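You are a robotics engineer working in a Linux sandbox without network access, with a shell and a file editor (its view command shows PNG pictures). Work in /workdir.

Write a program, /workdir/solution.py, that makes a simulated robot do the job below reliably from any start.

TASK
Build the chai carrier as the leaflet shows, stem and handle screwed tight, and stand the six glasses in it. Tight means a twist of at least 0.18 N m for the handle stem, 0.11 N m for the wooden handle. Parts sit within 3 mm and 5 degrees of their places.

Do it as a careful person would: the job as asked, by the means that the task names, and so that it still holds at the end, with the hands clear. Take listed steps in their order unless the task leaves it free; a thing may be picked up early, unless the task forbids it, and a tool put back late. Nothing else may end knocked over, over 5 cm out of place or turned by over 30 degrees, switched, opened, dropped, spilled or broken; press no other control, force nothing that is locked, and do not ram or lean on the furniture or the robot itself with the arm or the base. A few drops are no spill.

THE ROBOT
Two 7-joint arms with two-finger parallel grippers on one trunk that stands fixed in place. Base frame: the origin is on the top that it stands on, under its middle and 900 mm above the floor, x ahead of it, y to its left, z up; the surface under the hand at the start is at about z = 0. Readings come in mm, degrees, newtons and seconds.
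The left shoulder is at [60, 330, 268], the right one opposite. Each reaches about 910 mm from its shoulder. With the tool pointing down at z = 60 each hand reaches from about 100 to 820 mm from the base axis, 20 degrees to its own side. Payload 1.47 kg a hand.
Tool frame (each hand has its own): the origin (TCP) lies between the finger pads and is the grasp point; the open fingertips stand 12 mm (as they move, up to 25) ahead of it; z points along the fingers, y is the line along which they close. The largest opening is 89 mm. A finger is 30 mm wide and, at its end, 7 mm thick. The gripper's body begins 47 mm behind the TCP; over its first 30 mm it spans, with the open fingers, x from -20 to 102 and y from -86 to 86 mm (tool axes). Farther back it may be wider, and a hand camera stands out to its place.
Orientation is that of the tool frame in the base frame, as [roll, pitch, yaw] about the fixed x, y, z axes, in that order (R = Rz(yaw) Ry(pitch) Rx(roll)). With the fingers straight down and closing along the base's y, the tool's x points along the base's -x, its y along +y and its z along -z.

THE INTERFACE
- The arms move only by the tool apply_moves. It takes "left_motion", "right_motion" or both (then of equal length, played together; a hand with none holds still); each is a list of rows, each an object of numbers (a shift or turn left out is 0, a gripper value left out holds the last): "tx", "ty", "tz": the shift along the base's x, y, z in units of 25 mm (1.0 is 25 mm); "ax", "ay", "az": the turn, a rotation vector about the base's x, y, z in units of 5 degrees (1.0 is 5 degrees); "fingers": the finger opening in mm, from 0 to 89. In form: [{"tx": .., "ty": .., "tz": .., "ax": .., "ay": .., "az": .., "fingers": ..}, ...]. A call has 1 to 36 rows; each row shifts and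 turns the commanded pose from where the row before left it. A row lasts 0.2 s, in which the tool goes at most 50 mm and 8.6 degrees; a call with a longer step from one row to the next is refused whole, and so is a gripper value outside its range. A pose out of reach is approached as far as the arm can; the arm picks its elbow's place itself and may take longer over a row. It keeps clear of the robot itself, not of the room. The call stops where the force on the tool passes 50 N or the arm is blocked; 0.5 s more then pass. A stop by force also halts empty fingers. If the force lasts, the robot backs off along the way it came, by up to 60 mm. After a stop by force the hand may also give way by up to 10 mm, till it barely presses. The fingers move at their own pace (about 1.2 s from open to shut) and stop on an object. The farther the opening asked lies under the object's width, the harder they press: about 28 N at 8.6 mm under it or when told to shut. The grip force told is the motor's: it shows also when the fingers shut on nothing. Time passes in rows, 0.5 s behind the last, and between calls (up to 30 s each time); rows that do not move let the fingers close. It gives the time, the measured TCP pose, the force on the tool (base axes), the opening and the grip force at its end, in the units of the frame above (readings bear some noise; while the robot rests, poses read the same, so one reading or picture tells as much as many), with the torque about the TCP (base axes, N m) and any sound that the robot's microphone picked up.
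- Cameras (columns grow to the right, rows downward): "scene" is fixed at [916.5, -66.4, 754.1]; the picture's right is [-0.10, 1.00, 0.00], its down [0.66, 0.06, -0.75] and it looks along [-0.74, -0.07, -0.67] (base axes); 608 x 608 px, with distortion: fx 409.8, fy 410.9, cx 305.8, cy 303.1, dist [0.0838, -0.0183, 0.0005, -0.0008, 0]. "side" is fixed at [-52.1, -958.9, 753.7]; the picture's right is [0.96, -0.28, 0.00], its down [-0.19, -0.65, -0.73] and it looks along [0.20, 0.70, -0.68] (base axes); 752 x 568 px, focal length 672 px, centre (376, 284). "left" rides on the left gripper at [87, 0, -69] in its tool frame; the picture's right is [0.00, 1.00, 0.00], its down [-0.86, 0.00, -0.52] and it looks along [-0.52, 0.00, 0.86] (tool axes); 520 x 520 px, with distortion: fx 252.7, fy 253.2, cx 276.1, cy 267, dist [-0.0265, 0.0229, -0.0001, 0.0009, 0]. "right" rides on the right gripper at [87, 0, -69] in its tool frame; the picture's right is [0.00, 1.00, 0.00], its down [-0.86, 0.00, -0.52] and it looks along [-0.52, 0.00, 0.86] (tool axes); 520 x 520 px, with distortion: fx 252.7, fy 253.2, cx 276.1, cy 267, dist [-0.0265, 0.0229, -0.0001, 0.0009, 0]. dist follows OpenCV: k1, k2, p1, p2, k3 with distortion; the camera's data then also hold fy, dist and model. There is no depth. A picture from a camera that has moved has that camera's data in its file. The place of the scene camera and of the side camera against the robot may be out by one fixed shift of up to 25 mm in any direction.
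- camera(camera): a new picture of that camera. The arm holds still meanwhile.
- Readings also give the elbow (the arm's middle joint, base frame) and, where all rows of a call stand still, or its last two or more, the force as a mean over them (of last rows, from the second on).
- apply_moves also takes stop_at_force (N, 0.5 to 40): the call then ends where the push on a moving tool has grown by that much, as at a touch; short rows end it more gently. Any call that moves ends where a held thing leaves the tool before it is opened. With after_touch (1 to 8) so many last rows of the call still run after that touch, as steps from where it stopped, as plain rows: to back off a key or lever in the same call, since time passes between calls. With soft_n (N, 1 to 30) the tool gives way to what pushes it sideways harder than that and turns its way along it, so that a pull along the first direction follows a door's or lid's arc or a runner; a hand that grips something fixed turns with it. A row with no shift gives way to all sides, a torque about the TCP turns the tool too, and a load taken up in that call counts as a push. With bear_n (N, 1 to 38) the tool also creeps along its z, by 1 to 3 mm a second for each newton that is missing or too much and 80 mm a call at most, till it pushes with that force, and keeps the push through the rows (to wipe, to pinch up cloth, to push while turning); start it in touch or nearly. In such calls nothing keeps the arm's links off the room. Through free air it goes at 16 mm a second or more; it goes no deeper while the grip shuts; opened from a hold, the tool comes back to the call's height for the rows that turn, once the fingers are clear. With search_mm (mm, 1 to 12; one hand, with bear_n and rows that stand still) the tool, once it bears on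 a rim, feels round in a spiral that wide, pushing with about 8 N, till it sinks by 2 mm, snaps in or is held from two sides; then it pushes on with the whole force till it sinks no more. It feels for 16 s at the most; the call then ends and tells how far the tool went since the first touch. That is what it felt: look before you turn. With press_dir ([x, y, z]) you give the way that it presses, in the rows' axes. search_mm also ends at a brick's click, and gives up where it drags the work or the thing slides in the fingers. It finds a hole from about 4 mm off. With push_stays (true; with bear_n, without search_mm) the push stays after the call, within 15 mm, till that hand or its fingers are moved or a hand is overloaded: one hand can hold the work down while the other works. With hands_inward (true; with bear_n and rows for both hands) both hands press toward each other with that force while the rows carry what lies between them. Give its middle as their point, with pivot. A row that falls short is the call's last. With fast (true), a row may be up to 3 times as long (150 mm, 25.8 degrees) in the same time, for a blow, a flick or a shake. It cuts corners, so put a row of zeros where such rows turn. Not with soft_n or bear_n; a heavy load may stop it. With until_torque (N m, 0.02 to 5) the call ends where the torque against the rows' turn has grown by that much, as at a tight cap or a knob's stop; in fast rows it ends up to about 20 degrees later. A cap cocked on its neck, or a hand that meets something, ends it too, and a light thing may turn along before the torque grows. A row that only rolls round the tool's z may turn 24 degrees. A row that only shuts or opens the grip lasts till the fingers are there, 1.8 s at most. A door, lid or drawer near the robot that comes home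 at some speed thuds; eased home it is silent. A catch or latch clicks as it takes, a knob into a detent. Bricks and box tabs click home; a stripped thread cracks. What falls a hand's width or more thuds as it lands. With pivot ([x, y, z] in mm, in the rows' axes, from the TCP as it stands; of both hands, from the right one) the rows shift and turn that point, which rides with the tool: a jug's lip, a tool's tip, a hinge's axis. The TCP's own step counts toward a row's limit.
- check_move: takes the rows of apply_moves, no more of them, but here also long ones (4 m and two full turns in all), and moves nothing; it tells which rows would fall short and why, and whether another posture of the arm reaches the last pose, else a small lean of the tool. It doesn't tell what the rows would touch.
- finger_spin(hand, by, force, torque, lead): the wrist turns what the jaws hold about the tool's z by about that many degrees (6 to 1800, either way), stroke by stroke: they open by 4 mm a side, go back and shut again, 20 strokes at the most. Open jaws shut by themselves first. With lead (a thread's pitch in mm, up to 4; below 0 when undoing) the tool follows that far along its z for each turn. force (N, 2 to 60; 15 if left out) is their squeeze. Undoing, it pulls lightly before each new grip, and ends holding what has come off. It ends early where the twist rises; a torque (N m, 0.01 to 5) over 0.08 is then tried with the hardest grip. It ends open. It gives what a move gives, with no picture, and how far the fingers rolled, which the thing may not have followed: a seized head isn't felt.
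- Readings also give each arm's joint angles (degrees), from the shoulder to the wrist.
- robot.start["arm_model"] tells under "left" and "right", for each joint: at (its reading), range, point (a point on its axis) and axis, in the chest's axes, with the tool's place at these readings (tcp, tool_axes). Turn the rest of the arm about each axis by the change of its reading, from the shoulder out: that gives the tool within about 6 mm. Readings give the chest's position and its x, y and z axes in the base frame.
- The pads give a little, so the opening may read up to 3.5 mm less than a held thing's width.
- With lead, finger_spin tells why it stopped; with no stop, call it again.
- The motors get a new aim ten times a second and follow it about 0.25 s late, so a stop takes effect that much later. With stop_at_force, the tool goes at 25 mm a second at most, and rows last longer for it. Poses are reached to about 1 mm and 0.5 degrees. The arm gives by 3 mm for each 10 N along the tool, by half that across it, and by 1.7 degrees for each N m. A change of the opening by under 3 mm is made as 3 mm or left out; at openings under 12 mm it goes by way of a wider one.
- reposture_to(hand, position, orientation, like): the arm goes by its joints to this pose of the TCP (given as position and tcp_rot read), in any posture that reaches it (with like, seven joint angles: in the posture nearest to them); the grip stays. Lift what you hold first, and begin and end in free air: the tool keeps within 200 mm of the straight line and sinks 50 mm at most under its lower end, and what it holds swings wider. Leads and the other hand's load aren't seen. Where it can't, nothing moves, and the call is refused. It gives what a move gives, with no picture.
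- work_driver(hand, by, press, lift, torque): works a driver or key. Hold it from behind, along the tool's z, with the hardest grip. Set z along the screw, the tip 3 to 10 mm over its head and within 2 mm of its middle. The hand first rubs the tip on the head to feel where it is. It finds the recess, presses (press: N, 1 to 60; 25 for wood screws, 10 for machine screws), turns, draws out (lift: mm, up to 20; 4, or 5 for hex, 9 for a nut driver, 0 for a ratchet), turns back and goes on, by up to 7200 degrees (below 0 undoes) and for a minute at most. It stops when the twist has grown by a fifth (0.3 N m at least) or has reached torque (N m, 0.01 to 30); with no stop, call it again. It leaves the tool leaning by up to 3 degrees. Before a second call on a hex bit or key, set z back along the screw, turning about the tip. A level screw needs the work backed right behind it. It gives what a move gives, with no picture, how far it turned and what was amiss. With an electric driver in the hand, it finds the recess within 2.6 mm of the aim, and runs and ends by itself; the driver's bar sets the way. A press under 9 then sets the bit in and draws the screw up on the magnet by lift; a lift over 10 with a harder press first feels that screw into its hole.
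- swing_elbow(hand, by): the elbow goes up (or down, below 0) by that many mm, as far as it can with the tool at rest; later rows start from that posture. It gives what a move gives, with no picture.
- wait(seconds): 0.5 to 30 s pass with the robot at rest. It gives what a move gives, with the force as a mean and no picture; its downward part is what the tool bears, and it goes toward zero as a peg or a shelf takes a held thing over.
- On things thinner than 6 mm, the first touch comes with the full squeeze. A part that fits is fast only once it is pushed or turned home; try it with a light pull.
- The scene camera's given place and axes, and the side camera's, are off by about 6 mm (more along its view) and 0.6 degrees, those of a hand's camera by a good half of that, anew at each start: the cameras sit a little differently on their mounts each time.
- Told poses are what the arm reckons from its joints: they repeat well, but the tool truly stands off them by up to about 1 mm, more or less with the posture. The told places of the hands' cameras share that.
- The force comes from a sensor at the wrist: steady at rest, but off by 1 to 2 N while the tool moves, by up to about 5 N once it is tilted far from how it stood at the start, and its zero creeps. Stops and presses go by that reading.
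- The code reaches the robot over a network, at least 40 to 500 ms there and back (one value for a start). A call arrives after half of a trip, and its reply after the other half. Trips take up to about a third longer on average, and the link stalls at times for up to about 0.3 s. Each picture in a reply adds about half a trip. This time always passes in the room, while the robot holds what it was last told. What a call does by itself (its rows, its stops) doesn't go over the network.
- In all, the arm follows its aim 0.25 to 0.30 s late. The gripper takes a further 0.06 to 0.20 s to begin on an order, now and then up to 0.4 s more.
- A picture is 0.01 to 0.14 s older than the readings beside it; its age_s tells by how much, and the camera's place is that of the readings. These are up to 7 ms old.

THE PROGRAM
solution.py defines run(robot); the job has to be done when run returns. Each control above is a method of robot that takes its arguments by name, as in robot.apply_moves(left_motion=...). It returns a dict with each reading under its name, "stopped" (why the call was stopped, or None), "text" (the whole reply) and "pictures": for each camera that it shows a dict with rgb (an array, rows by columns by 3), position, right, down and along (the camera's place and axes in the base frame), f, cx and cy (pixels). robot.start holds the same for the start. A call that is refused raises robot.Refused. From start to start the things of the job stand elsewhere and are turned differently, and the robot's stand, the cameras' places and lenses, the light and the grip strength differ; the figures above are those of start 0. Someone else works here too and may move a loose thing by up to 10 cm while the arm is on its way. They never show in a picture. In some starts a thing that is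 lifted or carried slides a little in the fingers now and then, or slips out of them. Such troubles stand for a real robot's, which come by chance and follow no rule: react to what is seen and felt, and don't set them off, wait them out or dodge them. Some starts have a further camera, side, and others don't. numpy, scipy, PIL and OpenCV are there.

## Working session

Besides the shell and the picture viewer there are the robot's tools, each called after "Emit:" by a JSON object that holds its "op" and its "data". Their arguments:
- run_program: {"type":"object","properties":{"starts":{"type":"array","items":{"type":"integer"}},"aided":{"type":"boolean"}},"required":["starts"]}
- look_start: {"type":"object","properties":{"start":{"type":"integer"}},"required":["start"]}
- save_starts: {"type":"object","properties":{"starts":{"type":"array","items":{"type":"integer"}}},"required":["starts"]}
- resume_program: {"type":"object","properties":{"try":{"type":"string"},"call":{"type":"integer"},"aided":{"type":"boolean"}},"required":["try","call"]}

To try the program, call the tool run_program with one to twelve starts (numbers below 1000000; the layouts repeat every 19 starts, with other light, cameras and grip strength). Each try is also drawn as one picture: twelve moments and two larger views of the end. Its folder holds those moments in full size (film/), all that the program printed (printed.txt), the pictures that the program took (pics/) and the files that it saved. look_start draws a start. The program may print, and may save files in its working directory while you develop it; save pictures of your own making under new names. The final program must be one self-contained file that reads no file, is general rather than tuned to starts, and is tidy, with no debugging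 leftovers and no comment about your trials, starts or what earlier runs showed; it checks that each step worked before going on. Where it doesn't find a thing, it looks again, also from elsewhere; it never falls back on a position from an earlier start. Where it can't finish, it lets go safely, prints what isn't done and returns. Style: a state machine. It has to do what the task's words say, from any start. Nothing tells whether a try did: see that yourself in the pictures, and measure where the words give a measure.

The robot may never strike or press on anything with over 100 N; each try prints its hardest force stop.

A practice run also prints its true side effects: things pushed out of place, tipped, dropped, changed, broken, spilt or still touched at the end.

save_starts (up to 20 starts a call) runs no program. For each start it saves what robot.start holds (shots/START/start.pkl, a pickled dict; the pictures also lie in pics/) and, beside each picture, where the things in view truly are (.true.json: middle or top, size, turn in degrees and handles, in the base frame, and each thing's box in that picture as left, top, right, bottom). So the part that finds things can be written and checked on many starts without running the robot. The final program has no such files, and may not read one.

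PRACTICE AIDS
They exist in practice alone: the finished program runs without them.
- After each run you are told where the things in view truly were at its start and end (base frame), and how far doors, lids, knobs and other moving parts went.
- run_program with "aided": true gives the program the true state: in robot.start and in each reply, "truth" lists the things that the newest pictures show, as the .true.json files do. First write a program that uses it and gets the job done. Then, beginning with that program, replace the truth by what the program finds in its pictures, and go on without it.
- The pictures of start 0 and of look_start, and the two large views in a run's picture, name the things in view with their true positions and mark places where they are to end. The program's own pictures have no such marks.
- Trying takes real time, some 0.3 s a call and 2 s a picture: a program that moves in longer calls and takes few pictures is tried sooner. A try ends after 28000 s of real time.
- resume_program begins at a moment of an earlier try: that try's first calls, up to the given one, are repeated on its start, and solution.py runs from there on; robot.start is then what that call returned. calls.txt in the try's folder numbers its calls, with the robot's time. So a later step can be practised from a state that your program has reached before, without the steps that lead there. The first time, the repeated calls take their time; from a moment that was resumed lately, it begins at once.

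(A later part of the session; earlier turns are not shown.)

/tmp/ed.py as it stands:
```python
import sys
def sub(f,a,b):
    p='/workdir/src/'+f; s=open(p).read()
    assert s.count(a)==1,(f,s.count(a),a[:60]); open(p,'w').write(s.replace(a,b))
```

```bash
cd /workdir; ls; wc -l src/*.py; cat build.sh; ls /tmp/ed.py; diff -rq src dev/src_045; ls tries 2>/dev/null | tail -5
```

```text
build.sh
dev
pics
runs
shots
solution.py
src
start0
tools_truth.py
   74 src/a_head.py
  175 src/b_things.py
   98 src/c_body.py
  275 src/d_arm.py
  222 src/e_view.py
  190 src/f_plan.py
  218 src/g_eyes.py
  290 src/h_hands.py
  226 src/i_job.py
 1768 total
#!/bin/bash
# build.sh [extra dev files]: concatenates the parts into solution.py
cd /workdir; cat src/*.py "$@" > solution.py; python -m pyflakes solution.py 2>/dev/null; wc -l solution.py
/tmp/ed.py
Files src/a_head.py and dev/src_045/a_head.py differ
Files src/b_things.py and dev/src_045/b_things.py differ
Files src/e_view.py and dev/src_045/e_view.py differ
Files src/g_eyes.py and dev/src_045/g_eyes.py differ
Files src/h_hands.py and dev/src_045/h_hands.py differ
Files src/i_job.py and dev/src_045/i_job.py differ
```

```bash
cd /workdir; diff -ru dev/src_045 src | head -500
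```

```text
diff -ru dev/src_045/a_head.py src/a_head.py
--- dev/src_045/a_head.py	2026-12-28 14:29:41.621903249 +0000
+++ src/a_head.py	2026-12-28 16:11:43.442670333 +0000
@@ -5,6 +5,7 @@
 from collections import namedtuple
 from contextlib import suppress
 from copy import copy
+from itertools import product
 
 import cv2
 import numpy as np
diff -ru dev/src_045/b_things.py src/b_things.py
--- dev/src_045/b_things.py	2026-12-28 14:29:41.622078329 +0000
+++ src/b_things.py	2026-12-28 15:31:43.707487380 +0000
@@ -125,6 +125,9 @@
     def carrier(self):
         return [thing for thing in self.things if thing.kind == 'base' or thing.seat is not None]
 
+    def flats(self):
+        return self.all('board') + self.all('base') + self.all('rack')
+
     def top(self):
         """The plate of the carrier that shows from above."""
         return Thing('deck' if self.built('rack') else 'base', self.one('base').pose,
@@ -140,7 +143,7 @@
     def ground(self, places, kind):
         """Places on the table, raised onto the flat things that stand there and that this kind would show on."""
         heights = np.zeros(places.shape[:-1])
-        for flat in self.all('board') + self.all('base') + self.all('rack'):
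+        for flat in self.flats():
             slab = flat.pieces[0]
             if slab.material != SHAPES[kind][0].material:
                 top = flat.place[2] + slab.heights[-1]
diff -ru dev/src_045/e_view.py src/e_view.py
--- dev/src_045/e_view.py	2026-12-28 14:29:41.622019289 +0000
+++ src/e_view.py	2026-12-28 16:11:10.994614094 +0000
@@ -4,6 +4,10 @@
 Sighting.__doc__ = "A fitted pose, the contrast along the thing's outline there (0 to 1), and the share of it in view."
 
 
+def best_of(sightings):
+    return max(sightings, key=lambda sighting: sighting.score)
+
+
 def ramp(values, none, full):
     return np.clip((values - none) / (full - none), 0, 1)
 
diff -ru dev/src_045/g_eyes.py src/g_eyes.py
--- dev/src_045/g_eyes.py	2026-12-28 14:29:41.622102789 +0000
+++ src/g_eyes.py	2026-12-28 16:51:11.030025782 +0000
@@ -87,9 +87,12 @@
         sightings = []
         for pose in candidates(kind, views, self.world.ground(grid, kind), count + 2):
             thing = Thing(kind, pose)
+            near = sorted(views, key=lambda view: -view.shows(thing) / norm(view.pose[:3, 3] - thing.place))[:6]
             if not collides(thing, known):
-                near = sorted(views, key=lambda view: -view.shows(thing) / norm(view.pose[:3, 3] - thing.place))
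-                sightings.append(fit(thing, near[:6], (8, 4, 2, 2) if kind in PLATES else (5, 3, 2)))
+                sightings.append(fit(thing, near, (8, 4, 2, 2) if kind in PLATES else (5, 3, 2)))
+            for trial in self.propped(thing) if len(views) > 1 else []:
+                pose, score, seen = fit(trial, near, (5, 3, 2))
+                sightings.append(Sighting(pose, score - .04, seen))
         found = {}
         for pose, score, seen in sorted(sightings, key=lambda sighting: -sighting.score):
             thing = Thing(kind, pose)
@@ -97,12 +100,20 @@
                 found[thing] = seen
         return [thing for thing, seen in found.items() if seen > .6][:count]
 
+    def propped(self, thing):
+        """The thing with one end on the table and the other raised, if it lies near the edge of something flat."""
+        across, middle = np.cross(UP, thing.pose[:3, 1 if thing.kind == 'handle' else 2]), thing.middle
+        if abs(thing.pose[2, 2]) < .5 and any(abs(flat.distance(middle)) < 35 for flat in self.world.flats()):
+            for tilt in 18, -18, 26, -26, 34, -34:
+                pose = shift(*middle) @ turn(*tilt * across) @ shift(*-middle) @ thing.pose
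+                yield Thing(thing.kind, shift(z=-apply(pose, thing.points)[:, 2].min()) @ pose)
+
     def follow(self, views, thing, tolerance=12):
         """The pose of a thing that should be about where it was, or None if the views don't show it there."""
-        pose, score, seen = fit(thing, views, (7, 4, 2, 2))
+        pose, score, seen = best_of(fit(thing, views, reaches) for reaches in ((3, 2, 2), (7, 4, 2, 2)))
         near = norm(Thing(thing.kind, pose).middle - thing.middle) < tolerance
-        shiny = thing.pieces[0].material == 'brass'
-        return pose if near and score > CONTRAST[thing.kind] * (.7 if shiny else 1) and seen > .12 else None
+        glossy = thing.kind in ('base', 'pillar', 'stem')
+        return pose if near and score > CONTRAST[thing.kind] * (.7 if glossy else 1) and seen > .12 else None
 
     def calibrate(self, arm, views):
         """Finds how a hand's camera sits on its mount, from views of the base all round."""
@@ -130,6 +141,11 @@
             self.world.move(self.world.one('base'), pose)
         return pose is not None
 
+    def check_carrier(self, views):
+        """Makes sure that the carrier is where it was, unless the views show too little of it."""
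+        if any(view.shows(self.world.top()) > .15 for view in views) and not self.follow_carrier(views):
+            raise Trouble('the carrier is not where it was')
+
     def find_built(self, views):
         """Takes note of parts that have come to rest in the seats now due."""
         world, kind = self.world, self.world.due()
@@ -142,6 +158,11 @@
                     world.things.append(trial)
                     break
 
+    def lying_contrast(self, views, place):
+        """How well a pillar shows lying over a place, where it could pass for one that stands."""
+        found = self.find('pillar', views, 1, [], cells(place[0] - 48, place[0] + 48, place[1] - 48, place[1] + 48))
+        return sum(fit(pillar, views, ()).score for pillar in found if not pillar.upright and pillar.distance(place) < 8)
+
     def offset(self, views, part):
         """How far a part shows off its pose on the carrier, or None if the views don't show it there."""
         part = Thing('brim', part.pose) if part.kind == 'glass' else part
@@ -152,6 +173,8 @@
             pose, score, _ = fit(part, views, spread=(3, 3, 8, 3, 3, 1))
         else:
             pose, score, _ = fit(part, views, (3, 2, 2), (2, 2, 0, 0, 0, 4 * (part.kind == 'handle')))
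+        if part.kind == 'pillar' and self.lying_contrast(views, part.place + 17 * UP) > 2.1 * score:
+            return None
         offsets = apply(pose - part.pose, part.points)
         return offsets.mean(0) if score > SEATED_CONTRAST[part.kind] and norm(offsets).max() < 4.5 else None
 
@@ -186,8 +209,9 @@
     def inspect(self, arm):
         """Looks whether the rack has tipped or slid in the fingers, and takes note of it."""
         view, held = self.look(arm), arm.pose @ arm.hold
-        pose, score, _ = max((fit(Thing('rack', arm.pose @ turn(y=tip) @ arm.hold), [view], (12, 6, 2, 2),
-                                  (5, 2, 5, 1, 8, 2), arm.pose) for tip in (0, -12, 12)), key=lambda seen: seen.score)
+        slips = np.eye(4), turn(y=12), turn(y=-12), shift(z=12), shift(z=-12)
+        pose, score, _ = best_of(fit(Thing('rack', arm.pose @ slip @ arm.hold), [view], (12, 6, 2, 2),
+                                     (5, 2, 5, 1, 8, 2), arm.pose) for slip in slips)
         if score > .25 and norm(apply(pose - held, arm.load.points)).mean() > 3.5:
             arm.hold = inverse(arm.pose) @ pose
 
diff -ru dev/src_045/h_hands.py src/h_hands.py
--- dev/src_045/h_hands.py	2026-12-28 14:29:41.622035479 +0000
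+++ src/h_hands.py	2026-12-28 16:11:10.995269215 +0000
@@ -75,8 +75,8 @@
             if arm.load.kind == 'rack':  # it fills the camera's view
                 return inverse(frame) @ target
             view = self.eyes.look(arm)
-            if onto and view.shows(self.world.top()) > .15 and not self.eyes.follow_carrier([view]):
-                raise Trouble('the carrier is not where it was')
+            if onto:
+                self.eyes.check_carrier([view])
             if not self.eyes.newcomers(view, target[:3, 3]):
                 return inverse(frame) @ target
         raise Trouble(f'no place stays free for the {arm.load.kind}')
@@ -95,7 +95,8 @@
         if arm.glide(shift(z=above) @ down, shift(z=min(48, above)) @ down):
             arm.barred.append(posture)
             raise Trouble(f'the {arm.name} hand is stopped on its way down')
-        arm.glide(shift(z=8) @ down, pace=5, stop_at_force=3) or arm.glide(shift(z=-6) @ down, pace=2, stop_at_force=3)
+        if above < 24 or not arm.glide(shift(z=24) @ down, pace=5, stop_at_force=3):
+            arm.glide(shift(z=-6) @ down, pace=2, stop_at_force=3)
         height = (arm.pose - down)[2, 3]
         if not arm.holds():
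             raise Trouble(f'the {arm.load.kind} has left the fingers')
@@ -120,10 +121,17 @@
         """Touches the load down beside the pose at which it enters, to learn how far it has slid in the fingers."""
         if arm.load.kind == 'rack':
             self.eyes.inspect(arm)
-        slid = self.lower(arm, shift(*9 * arm.aim[:3, 1]) @ pose)
+        beside = 9 * arm.aim[:3, 1]
+        inward = beside @ (self.world.one('base').place - pose[:3, 3]) > 0
+        slid = self.lower(arm, shift(*beside if inward else -beside) @ pose)
         if slid < -5:
             raise Trouble(f'the {arm.load.kind} finds nothing beneath it')
-        arm.hold = shift(*-slid * arm.aim[2, :3]) @ arm.hold
+        if slid > 8 and arm.load.kind == 'pillar':  # in the fingertips alone it would swing aside at each touch
+            arm.move(arm.grip.opening, shift(z=-slid) @ arm.aim, 0, pace=8)
+            if not arm.holds():
+                raise Trouble('the fingers have lost the pillar')
+        else:
+            arm.hold = shift(*-slid * arm.aim[2, :3]) @ arm.hold
         arm.move(shift(z=3) @ arm.aim)
 
     def enter(self, arm, pose, depth, offsets):
diff -ru dev/src_045/i_job.py src/i_job.py
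--- dev/src_045/i_job.py	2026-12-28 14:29:41.622051519 +0000
+++ src/i_job.py	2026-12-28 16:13:03.816337751 +0000
@@ -89,8 +89,7 @@
 
     def confirm(self, views, *parts):
         """Checks that the carrier is in its place and the parts in their seats; returns how far off each one is."""
-        if not self.eyes.follow_carrier(views):
-            raise Trouble('the carrier is not where it was')
+        self.eyes.check_carrier(views)
         offsets = [self.eyes.offset(views, part) for part in parts]
         for part, offset in zip(parts, offsets):
             if offset is None:
@@ -101,8 +100,8 @@
     # States
 
     def survey(self):
-        """Looks the table over with both hands, again from elsewhere if something is missing."""
-        views = []
+        """Looks the table over with both hands, again from elsewhere if something is missing or a trouble recurs."""
+        views, recurs = [], any(trouble in self.troubles[:-1] for trouble in self.troubles[-1:])
         for x in 330, 230:
             for arm in self.arms[::-1]:
                 views += self.sweep(arm, x)
@@ -110,7 +109,7 @@
                 if arm not in self.eyes.calibrated and self.world.all('base'):
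                     views += self.circle_base(arm)
                     self.eyes.calibrate(arm, views)
-            if len(self.eyes.calibrated) == 2 and self.eyes.find_parts(views):
+            if len(self.eyes.calibrated) == 2 and self.eyes.find_parts(views) and not recurs:
                 break
         return self.next_step() if self.world.built('pillar') else self.clear_site
 
```

```bash
cd /workdir; cat src/a_head.py src/b_things.py src/c_body.py
```

```text
"""Builds the chai carrier: pillars, rack, stem, six glasses, wooden handle.

Lengths are in mm, angles in degrees, poses are 4 x 4 matrices in the base frame.
"""
from collections import namedtuple
from contextlib import suppress
from copy import copy
from itertools import product

import cv2
import numpy as np
from scipy.ndimage import gaussian_filter, map_coordinates
from scipy.sparse.csgraph import dijkstra
from scipy.spatial.transform import Rotation

UP = np.array([0., 0., 1.])


class Trouble(Exception):
    """A step did not work out; the state machine looks again and goes on."""


class Refusal(Trouble):
    """A move could not be begun."""


# ---------------------------------------------------------------- poses

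def shift(x=0., y=0., z=0.):
    pose = np.eye(4)
    pose[:3, 3] = x, y, z
    return pose


def turn(x=0., y=0., z=0.):
    """The pose of a rotation vector."""
    pose = np.eye(4)
    pose[:3, :3] = Rotation.from_rotvec([x, y, z], degrees=True).as_matrix()
    return pose


def tool(yaw, lean=0.):
    """Fingers down; a positive lean raises the camera's side of the hand."""
    return turn(z=yaw) @ turn(y=lean + 180)


def inverse(pose):
    return np.linalg.inv(pose)


def apply(pose, points):
    """Maps points by one pose, or by each pose of a stack."""
    return points @ np.swapaxes(pose[..., :3, :3], -1, -2) + pose[..., None, :3, 3]


def heading(vector):
    return np.degrees(np.arctan2(vector[1], vector[0]))


def roll_pitch_yaw(pose):
    yaw = heading(pose[:, 0])
    rest = turn(z=-yaw) @ pose
    return np.array([heading((rest[1, 1], -rest[1, 2])), heading((rest[0, 0], -rest[2, 0])), yaw])


def norm(vectors):
    return np.linalg.norm(vectors, axis=-1)


def circle(count):
    angles = np.arange(count) * 2 * np.pi / count
    return np.c_[np.cos(angles), np.sin(angles), np.zeros(count)]


# ---------------------------------------------------------------- the things

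# A piece is a rectangle round the z axis, widened by a radius that changes with the height above the thing's foot.
Piece = namedtuple('Piece', 'heights radii material length width', defaults=(None, 0, 0))
SHAPES = {
    'base': [Piece((0, 16), (0, 0), 'teak', 130, 84), Piece((16, 78), (4, 4), 'brass')],
    'rack': [Piece((0, 6), (0, 0), 'pine', 130, 84)],
    'deck': [Piece((56, 62), (0, 0), 'pine', 130, 84)],  # the rack on its pillars, measured from the base's foot
    'pillar': [Piece((10, 50), (7, 7), 'brass'), Piece((50, 60), (4, 4), 'brass'), Piece((0, 10), (4, 4), 'brass')],
    'stem': [Piece((0, 4), (13.5, 13.5), 'brass'), Piece((4, 58), (8.5, 8.5), 'brass'),
             Piece((58, 78), (12, 12), 'brass'), Piece((78, 90), (3.5, 3.5), 'brass')],
    'handle': [Piece((14, 15.6, 19.5, 26.5, 30.4, 32), (.5, 4, 5.5, 5.5, 4, .5), 'teak', 4.5, 34),
               Piece((0, 14), (12, 12), 'brass')],
    'glass': [Piece((0, 85), (20, 29), 'glass')],
    'brim': [Piece((84, 85), (29, 29), 'veil')],  # what shows best of a glass in the rack
    'rest': [Piece((0, 20), (0, 0), length=50, width=98)],
    'board': [Piece((0, 16), (0, 0), length=32, width=25)],
    'zone': [Piece((0, 100), (75, 75))],
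    'column': [Piece((0, 14), (63, 63)), Piece((14, 270), (46, 46))],
    'mast': [Piece((0, 70), (46, 46)), Piece((70, 112), (0, 0), length=62, width=26), Piece((112, 800), (22, 22))],
}
PLATES = 'base', 'rack', 'deck'
CORNERS = np.array([(x, y, 16.) for x in (-118, 118) for y in (-72, 72)])
PADS = np.array([(x, y, 16.) for x in (0, -78, 78) for y in (-44, 44)])
# Where the feet of the parts belong on the base, in the leaflet's order.
SEATS = {'pillar': CORNERS - 10 * UP, 'rack': [56 * UP], 'stem': [62 * UP], 'glass': PADS, 'handle': [140 * UP]}
TWISTS = {'stem': .18, 'handle': .11}  # N m that count as tight
BOARD = 16  # the top of the board that the pillars and the handle come on
# For a thing on its side: how high its middle lies, where that is on its axis, and how far the axis dips.
LYING = {'pillar': (7, 30, 0), 'stem': (12.8, 45, 1.2), 'glass': (24.4, 42.5, -6), 'handle': (10.8, 23, 3)}


def lying(kind, place, direction):
    """The pose of a thing that lies with its middle over the place, its axis this way and its x axis upward."""
    height, middle, dip = LYING[kind]
    return shift(place[0], place[1], height) @ turn(z=direction + 180) @ turn(y=-90 - dip) @ shift(z=-middle)


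def rims(piece, count=24):
    """Points round a piece at each of its heights."""
    ring = circle(count)
    corners = np.clip(ring * (1.5 + 2 * max(piece.radii)), -1, 1) * (piece.length, piece.width, 0)
    return np.concatenate([corners + radius * ring + height * UP for height, radius in zip(piece.heights, piece.radii)])


class Thing:
    def __init__(self, kind, pose, pads=PADS):
        self.kind, self.pose, self.pieces = kind, pose, SHAPES[kind]
        self.pads = pads  # for a plate: where pads or open holes show on it
        self.points = np.concatenate([rims(piece) for piece in self.pieces])
        self.seat = None  # its pose on the base, once it is built in
        self.turned, self.tight = 0., False  # for the parts that are screwed on
        self.taken_back = False  # whether a hand has tried to put it back

    @property
    def place(self):
        return self.pose[:3, 3]

    @property
    def middle(self):
        return self.place + self.pose[:3, 2] * self.points[:, 2].max() / 2

    @property
    def upright(self):
        return self.pose[2, 2] > .9

    def likenesses(self, pose):
        """The poses in which the thing looks as it does in this one."""
        round_about = pose[2, 2] > .9 and self.kind not in ('rack', 'handle')
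        ends = [pose, pose @ shift(z=60) @ turn(x=180)] if self.kind == 'pillar' and not round_about else [pose]
        return [end @ turn(z=angle) for end in ends for angle in range(0, 360, 15 if round_about else 180)]

    def distance(self, points):
        """How far each point lies outside the thing."""
        x, y, z = np.moveaxis((points - self.place) @ self.pose[:3, :3], -1, 0)
        nearest = np.inf
        for heights, radii, _, length, width in self.pieces:
            flat = box_distance(abs(x) - length, abs(y) - width) - np.interp(z, heights, radii)
            nearest = np.minimum(nearest, box_distance(flat, np.maximum(heights[0] - z, z - heights[-1])))
        return nearest


def box_distance(a, b):
    return np.hypot(np.maximum(a, 0), np.maximum(b, 0)) + np.minimum(np.maximum(a, b), 0)


class World:
    """What is known of the table: the things on it, and how far out it is free."""

    AMPLE = 50
    OVER_ALL = 340  # a TCP height that clears all that stands on the table

    def __init__(self):
        self.things = []
        self.edge = 400.
        self.leeway = 25  # how far the hand may reach in among the other things behind the edge

    def all(self, kind):
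        return [thing for thing in self.things if thing.kind == kind]

    def one(self, kind):
        found = self.all(kind)
        if not found:
            raise Trouble(f'the {kind} was not found')
        return found[0]

    def loose(self, *kinds):
        return [thing for thing in self.things if thing.kind in kinds and thing.seat is None]

    def built(self, kind):
        return [thing for thing in self.all(kind) if thing.seat is not None]

    def open_seats(self, kind):
        """The poses on the base where a part of this kind is still wanted."""
        return [shift(*place) for place in SEATS[kind]
                if all(norm(place - thing.seat[:3, 3]) > 20 for thing in self.built(kind))]

    def due(self):
        """The kind of part that the leaflet asks for next, if any."""
        for kind in SEATS:
            if self.open_seats(kind) or kind in TWISTS and not self.one(kind).tight:
                return kind
        return None

    def carrier(self):
        return [thing for thing in self.things if thing.kind == 'base' or thing.seat is not None]

    def flats(self):
        return self.all('board') + self.all('base') + self.all('rack')

    def top(self):
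        """The plate of the carrier that shows from above."""
        return Thing('deck' if self.built('rack') else 'base', self.one('base').pose,
                     [seat[:3, 3] for seat in self.open_seats('glass')])

    def move(self, thing, pose):
        thing.pose = pose
        if thing.kind == 'base':
            for part in self.things:
                if part.seat is not None:
                    part.pose = pose @ part.seat

    def ground(self, places, kind):
        """Places on the table, raised onto the flat things that stand there and that this kind would show on."""
        heights = np.zeros(places.shape[:-1])
        for flat in self.flats():
            slab = flat.pieces[0]
            if slab.material != SHAPES[kind][0].material:
                top = flat.place[2] + slab.heights[-1]
                heights = np.maximum(heights, top * (flat.distance(places + (top - 1) * UP) < 0))
        return places + heights[..., None] * UP

    def beyond(self, poses):
        """How far poses lie out among the other things, where only a part that has rolled away can be."""
        return np.maximum(poses[..., 0, 3] - self.edge, 0)

    def room(self, centres, radii, ignore=()):
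        """The least gap between each set of balls and the things."""
        gaps = np.full(centres.shape[:-1], 2. * self.AMPLE)
        low = centres[..., 2] - radii < 200 + self.AMPLE
        points, nearest = centres[low], gaps[low]
        for thing in self.things:
            if thing not in ignore:
                near = norm(points - thing.place) < norm(thing.points).max() + 2 * self.AMPLE
                nearest[near] = np.minimum(nearest[near], thing.distance(points[near]))
        gaps[low] = nearest
        return np.minimum((gaps - radii).min(-1), self.AMPLE)

    def margin(self, centres, radii):
        """The least gap to the part of the table behind the parts, where the leaflet and other things stand."""
        x, z = centres[..., 0], centres[..., 2]
        gaps = np.minimum(box_distance(self.edge + 45 - x, z - 290), box_distance(self.edge + 20 - x, z - 45))
        return np.minimum((gaps - radii).min(-1), self.AMPLE)


# ---------------------------------------------------------------- the robot's body

def fingertip(opening):
    """How far the fingertips stand ahead of the TCP."""
    return np.sqrt(55 ** 2 - (opening / 2 - 9) ** 2) - 30


def hand_balls(opening):
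    """Balls (x, y, z, radius) that fill the gripper, in the tool frame."""
    tip, half = fingertip(opening), opening / 2
    balls = [(0, y, -67, 23) for y in (-31, 0, 31)] + [(0, y, -105, 33) for y in (-18, 18)]
    balls += [(0, 0, -140, 42), (0, 0, -180, 42), (0, 42, -172, 14), (-42, 0, -96, 19), (58, 0, -105, 14),
              (90, 0, -78, 23)]
    for side in (-1, 1):
        balls += [(0, side * (half + 15), tip - 50, 16), (0, side * (half + 30), tip - 70, 18)]
        balls += [(x * (15.5 - r), side * (half + r), tip - back, r)
                  for back, r in ((4, 4), (17, 4.5), (31, 5.5)) for x in (-1, 0, 1)]
    return np.array(balls, float)


class Chain:
    """Kinematics and bulk of one arm, for stacks of postures."""

    def __init__(self, model, chest):
        self.rest = np.array(model['at'], float)
        self.low, self.high = np.array(model['range'], float).T
        self.points = np.array(model['point'], float) + chest
        self.axes = np.array(model['axis'], float) / norm(model['axis'])[:, None]
        self.tcp = shift(*(np.array(model['tcp']) + chest))
        self.tcp[:3, :3] = Rotation.from_matrix(np.transpose(model['tool_axes'])).as_matrix()
        self.shoulder, self.side = self.points[0], np.sign(self.axes[0, 2])
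        self.twists = np.zeros((7, 4, 4))
        self.twists[:, :3, :3] = [np.cross(np.eye(3), axis) for axis in self.axes]
        self.twists[:, :3, 3] = np.cross(self.points, self.axes)
        _, across2, upper, across4, fore, across6, along = self.axes * self.side
        shoulder, elbow, wrist, flange = self.points[[1, 3, 5, 6]]
        balls = [(0, shoulder - 15 * across2, 52), (0, shoulder - 15 * across2 - 60 * UP, 50),
                 (1, shoulder + 68 * across2, 47), (1, shoulder + 68 * across2 + 80 * upper, 45),
                 (1, shoulder + 30 * across2 + 130 * upper, 45), (1, shoulder + 175 * upper, 46),
                 (2, shoulder + 235 * upper, 46), (2, elbow + 30 * across4, 47), (3, elbow - 55 * across4, 45),
                 (3, wrist - 275 * fore - 25 * across4, 45), (3, wrist - 210 * fore, 44),
                 (4, wrist - 150 * fore, 42), (4, wrist - 95 * fore - 35 * across6, 38),
                 (4, wrist - 50 * fore - 55 * across6, 34), (4, wrist - 55 * across6, 35),
                 (5, wrist, 42), (5, flange - 100 * along, 43), (5, flange - 60 * along, 42)]
        self.links, self.centres, self.radii = (np.array(column) for column in zip(*balls))

    def frames(self, postures):
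        angles = np.radians(postures - self.rest)[..., None, None]
        frames = np.eye(4) + np.sin(angles) * self.twists + (1 - np.cos(angles)) * (self.twists @ self.twists)
        for joint in range(1, 7):
            frames[:, joint] = frames[:, joint - 1] @ frames[:, joint]
        return frames

    def poses(self, postures):
        return self.frames(postures)[:, 6] @ self.tcp

    def balls(self, postures):
        return apply(self.frames(postures)[:, self.links], self.centres[:, None])[:, :, 0]

    def solve(self, poses, postures, rounds=30):
        """The postures next to the given ones that reach the poses, and which of them do."""
        low, high, held = self.low + 4, self.high - 4, np.zeros(postures.shape, bool)
        low[6], high[6] = -180, 180
        for _ in range(rounds):
            frames = self.frames(postures)
            now = frames[:, 6] @ self.tcp
            spin = Rotation.from_matrix(poses[:, :3, :3] @ now[:, :3, :3].swapaxes(1, 2)).as_rotvec()
            miss = np.c_[(poses - now)[:, :3, 3] / 300, spin]
            axes = (frames[..., :3, :3] @ self.axes[..., None])[..., 0]
            levers = now[:, None, :3, 3] - apply(frames, self.points[:, None])[:, :, 0]
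            gain = np.concatenate([np.cross(axes, levers) / 300, axes], 2)
            gain[held] *= .2
            step = gain @ np.linalg.solve(gain.swapaxes(1, 2) @ gain + 1e-3 * np.eye(6), miss[..., None])
            step = np.degrees(step[..., 0]) * np.where(held, .2, 1)
            postures = postures + step / np.maximum(1, abs(step).max(1, keepdims=True) / 25)
            postures[:, 6] = (postures[:, 6] + 180) % 360 - 180
            postures, held = np.clip(postures, low, high), (postures < low + 1) | (postures > high - 1)
        return postures, (norm(miss) < .002) & (abs(postures[:, 6]) < self.high[6] - 5)

    def seeds(self, poses):
        """First guesses for each pose: the elbow up or swung out, the wrist plain or turned."""
        shapes = [(0, 0, 0, 120, 0, 60, 0), (35, 0, -45, 130, -30, 60, 0), (-35, 0, 45, 130, 30, 60, 0),
                  (0, -10, 0, 150, 70, 70, 0), (0, -10, 0, 150, -70, 70, 0)]
        seeds = np.tile(np.array(shapes, float), (len(poses), 1, 1))
        wrists = poses[:, :3, 3] - 247 * poses[:, :3, 2] - self.shoulder
        seeds[..., 0] += self.side * heading(wrists.T)[:, None]
        tools = self.poses(seeds.reshape(-1, 7)).reshape(len(poses), -1, 4, 4)
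        seeds[..., 6] = np.sign(self.axes[6] @ self.tcp[:3, 2]) * heading((inverse(tools) @ poses[:, None])[..., 0].T).T
        return seeds

    def strain(self, postures):
        """The cost of a posture: twisted, near a joint's end, or near a singularity."""
        room = np.minimum(postures - self.low, self.high - postures)
        return (abs(postures) @ [.02, 0, .1, 0, .08, 0, .01] + np.maximum(0, 16 - room).sum(1)
                + np.maximum(0, 22 - postures[:, 5]) + np.maximum(0, 45 - postures[:, 3])
                + 2 * np.maximum(0, postures[:, 0] - 115))
```

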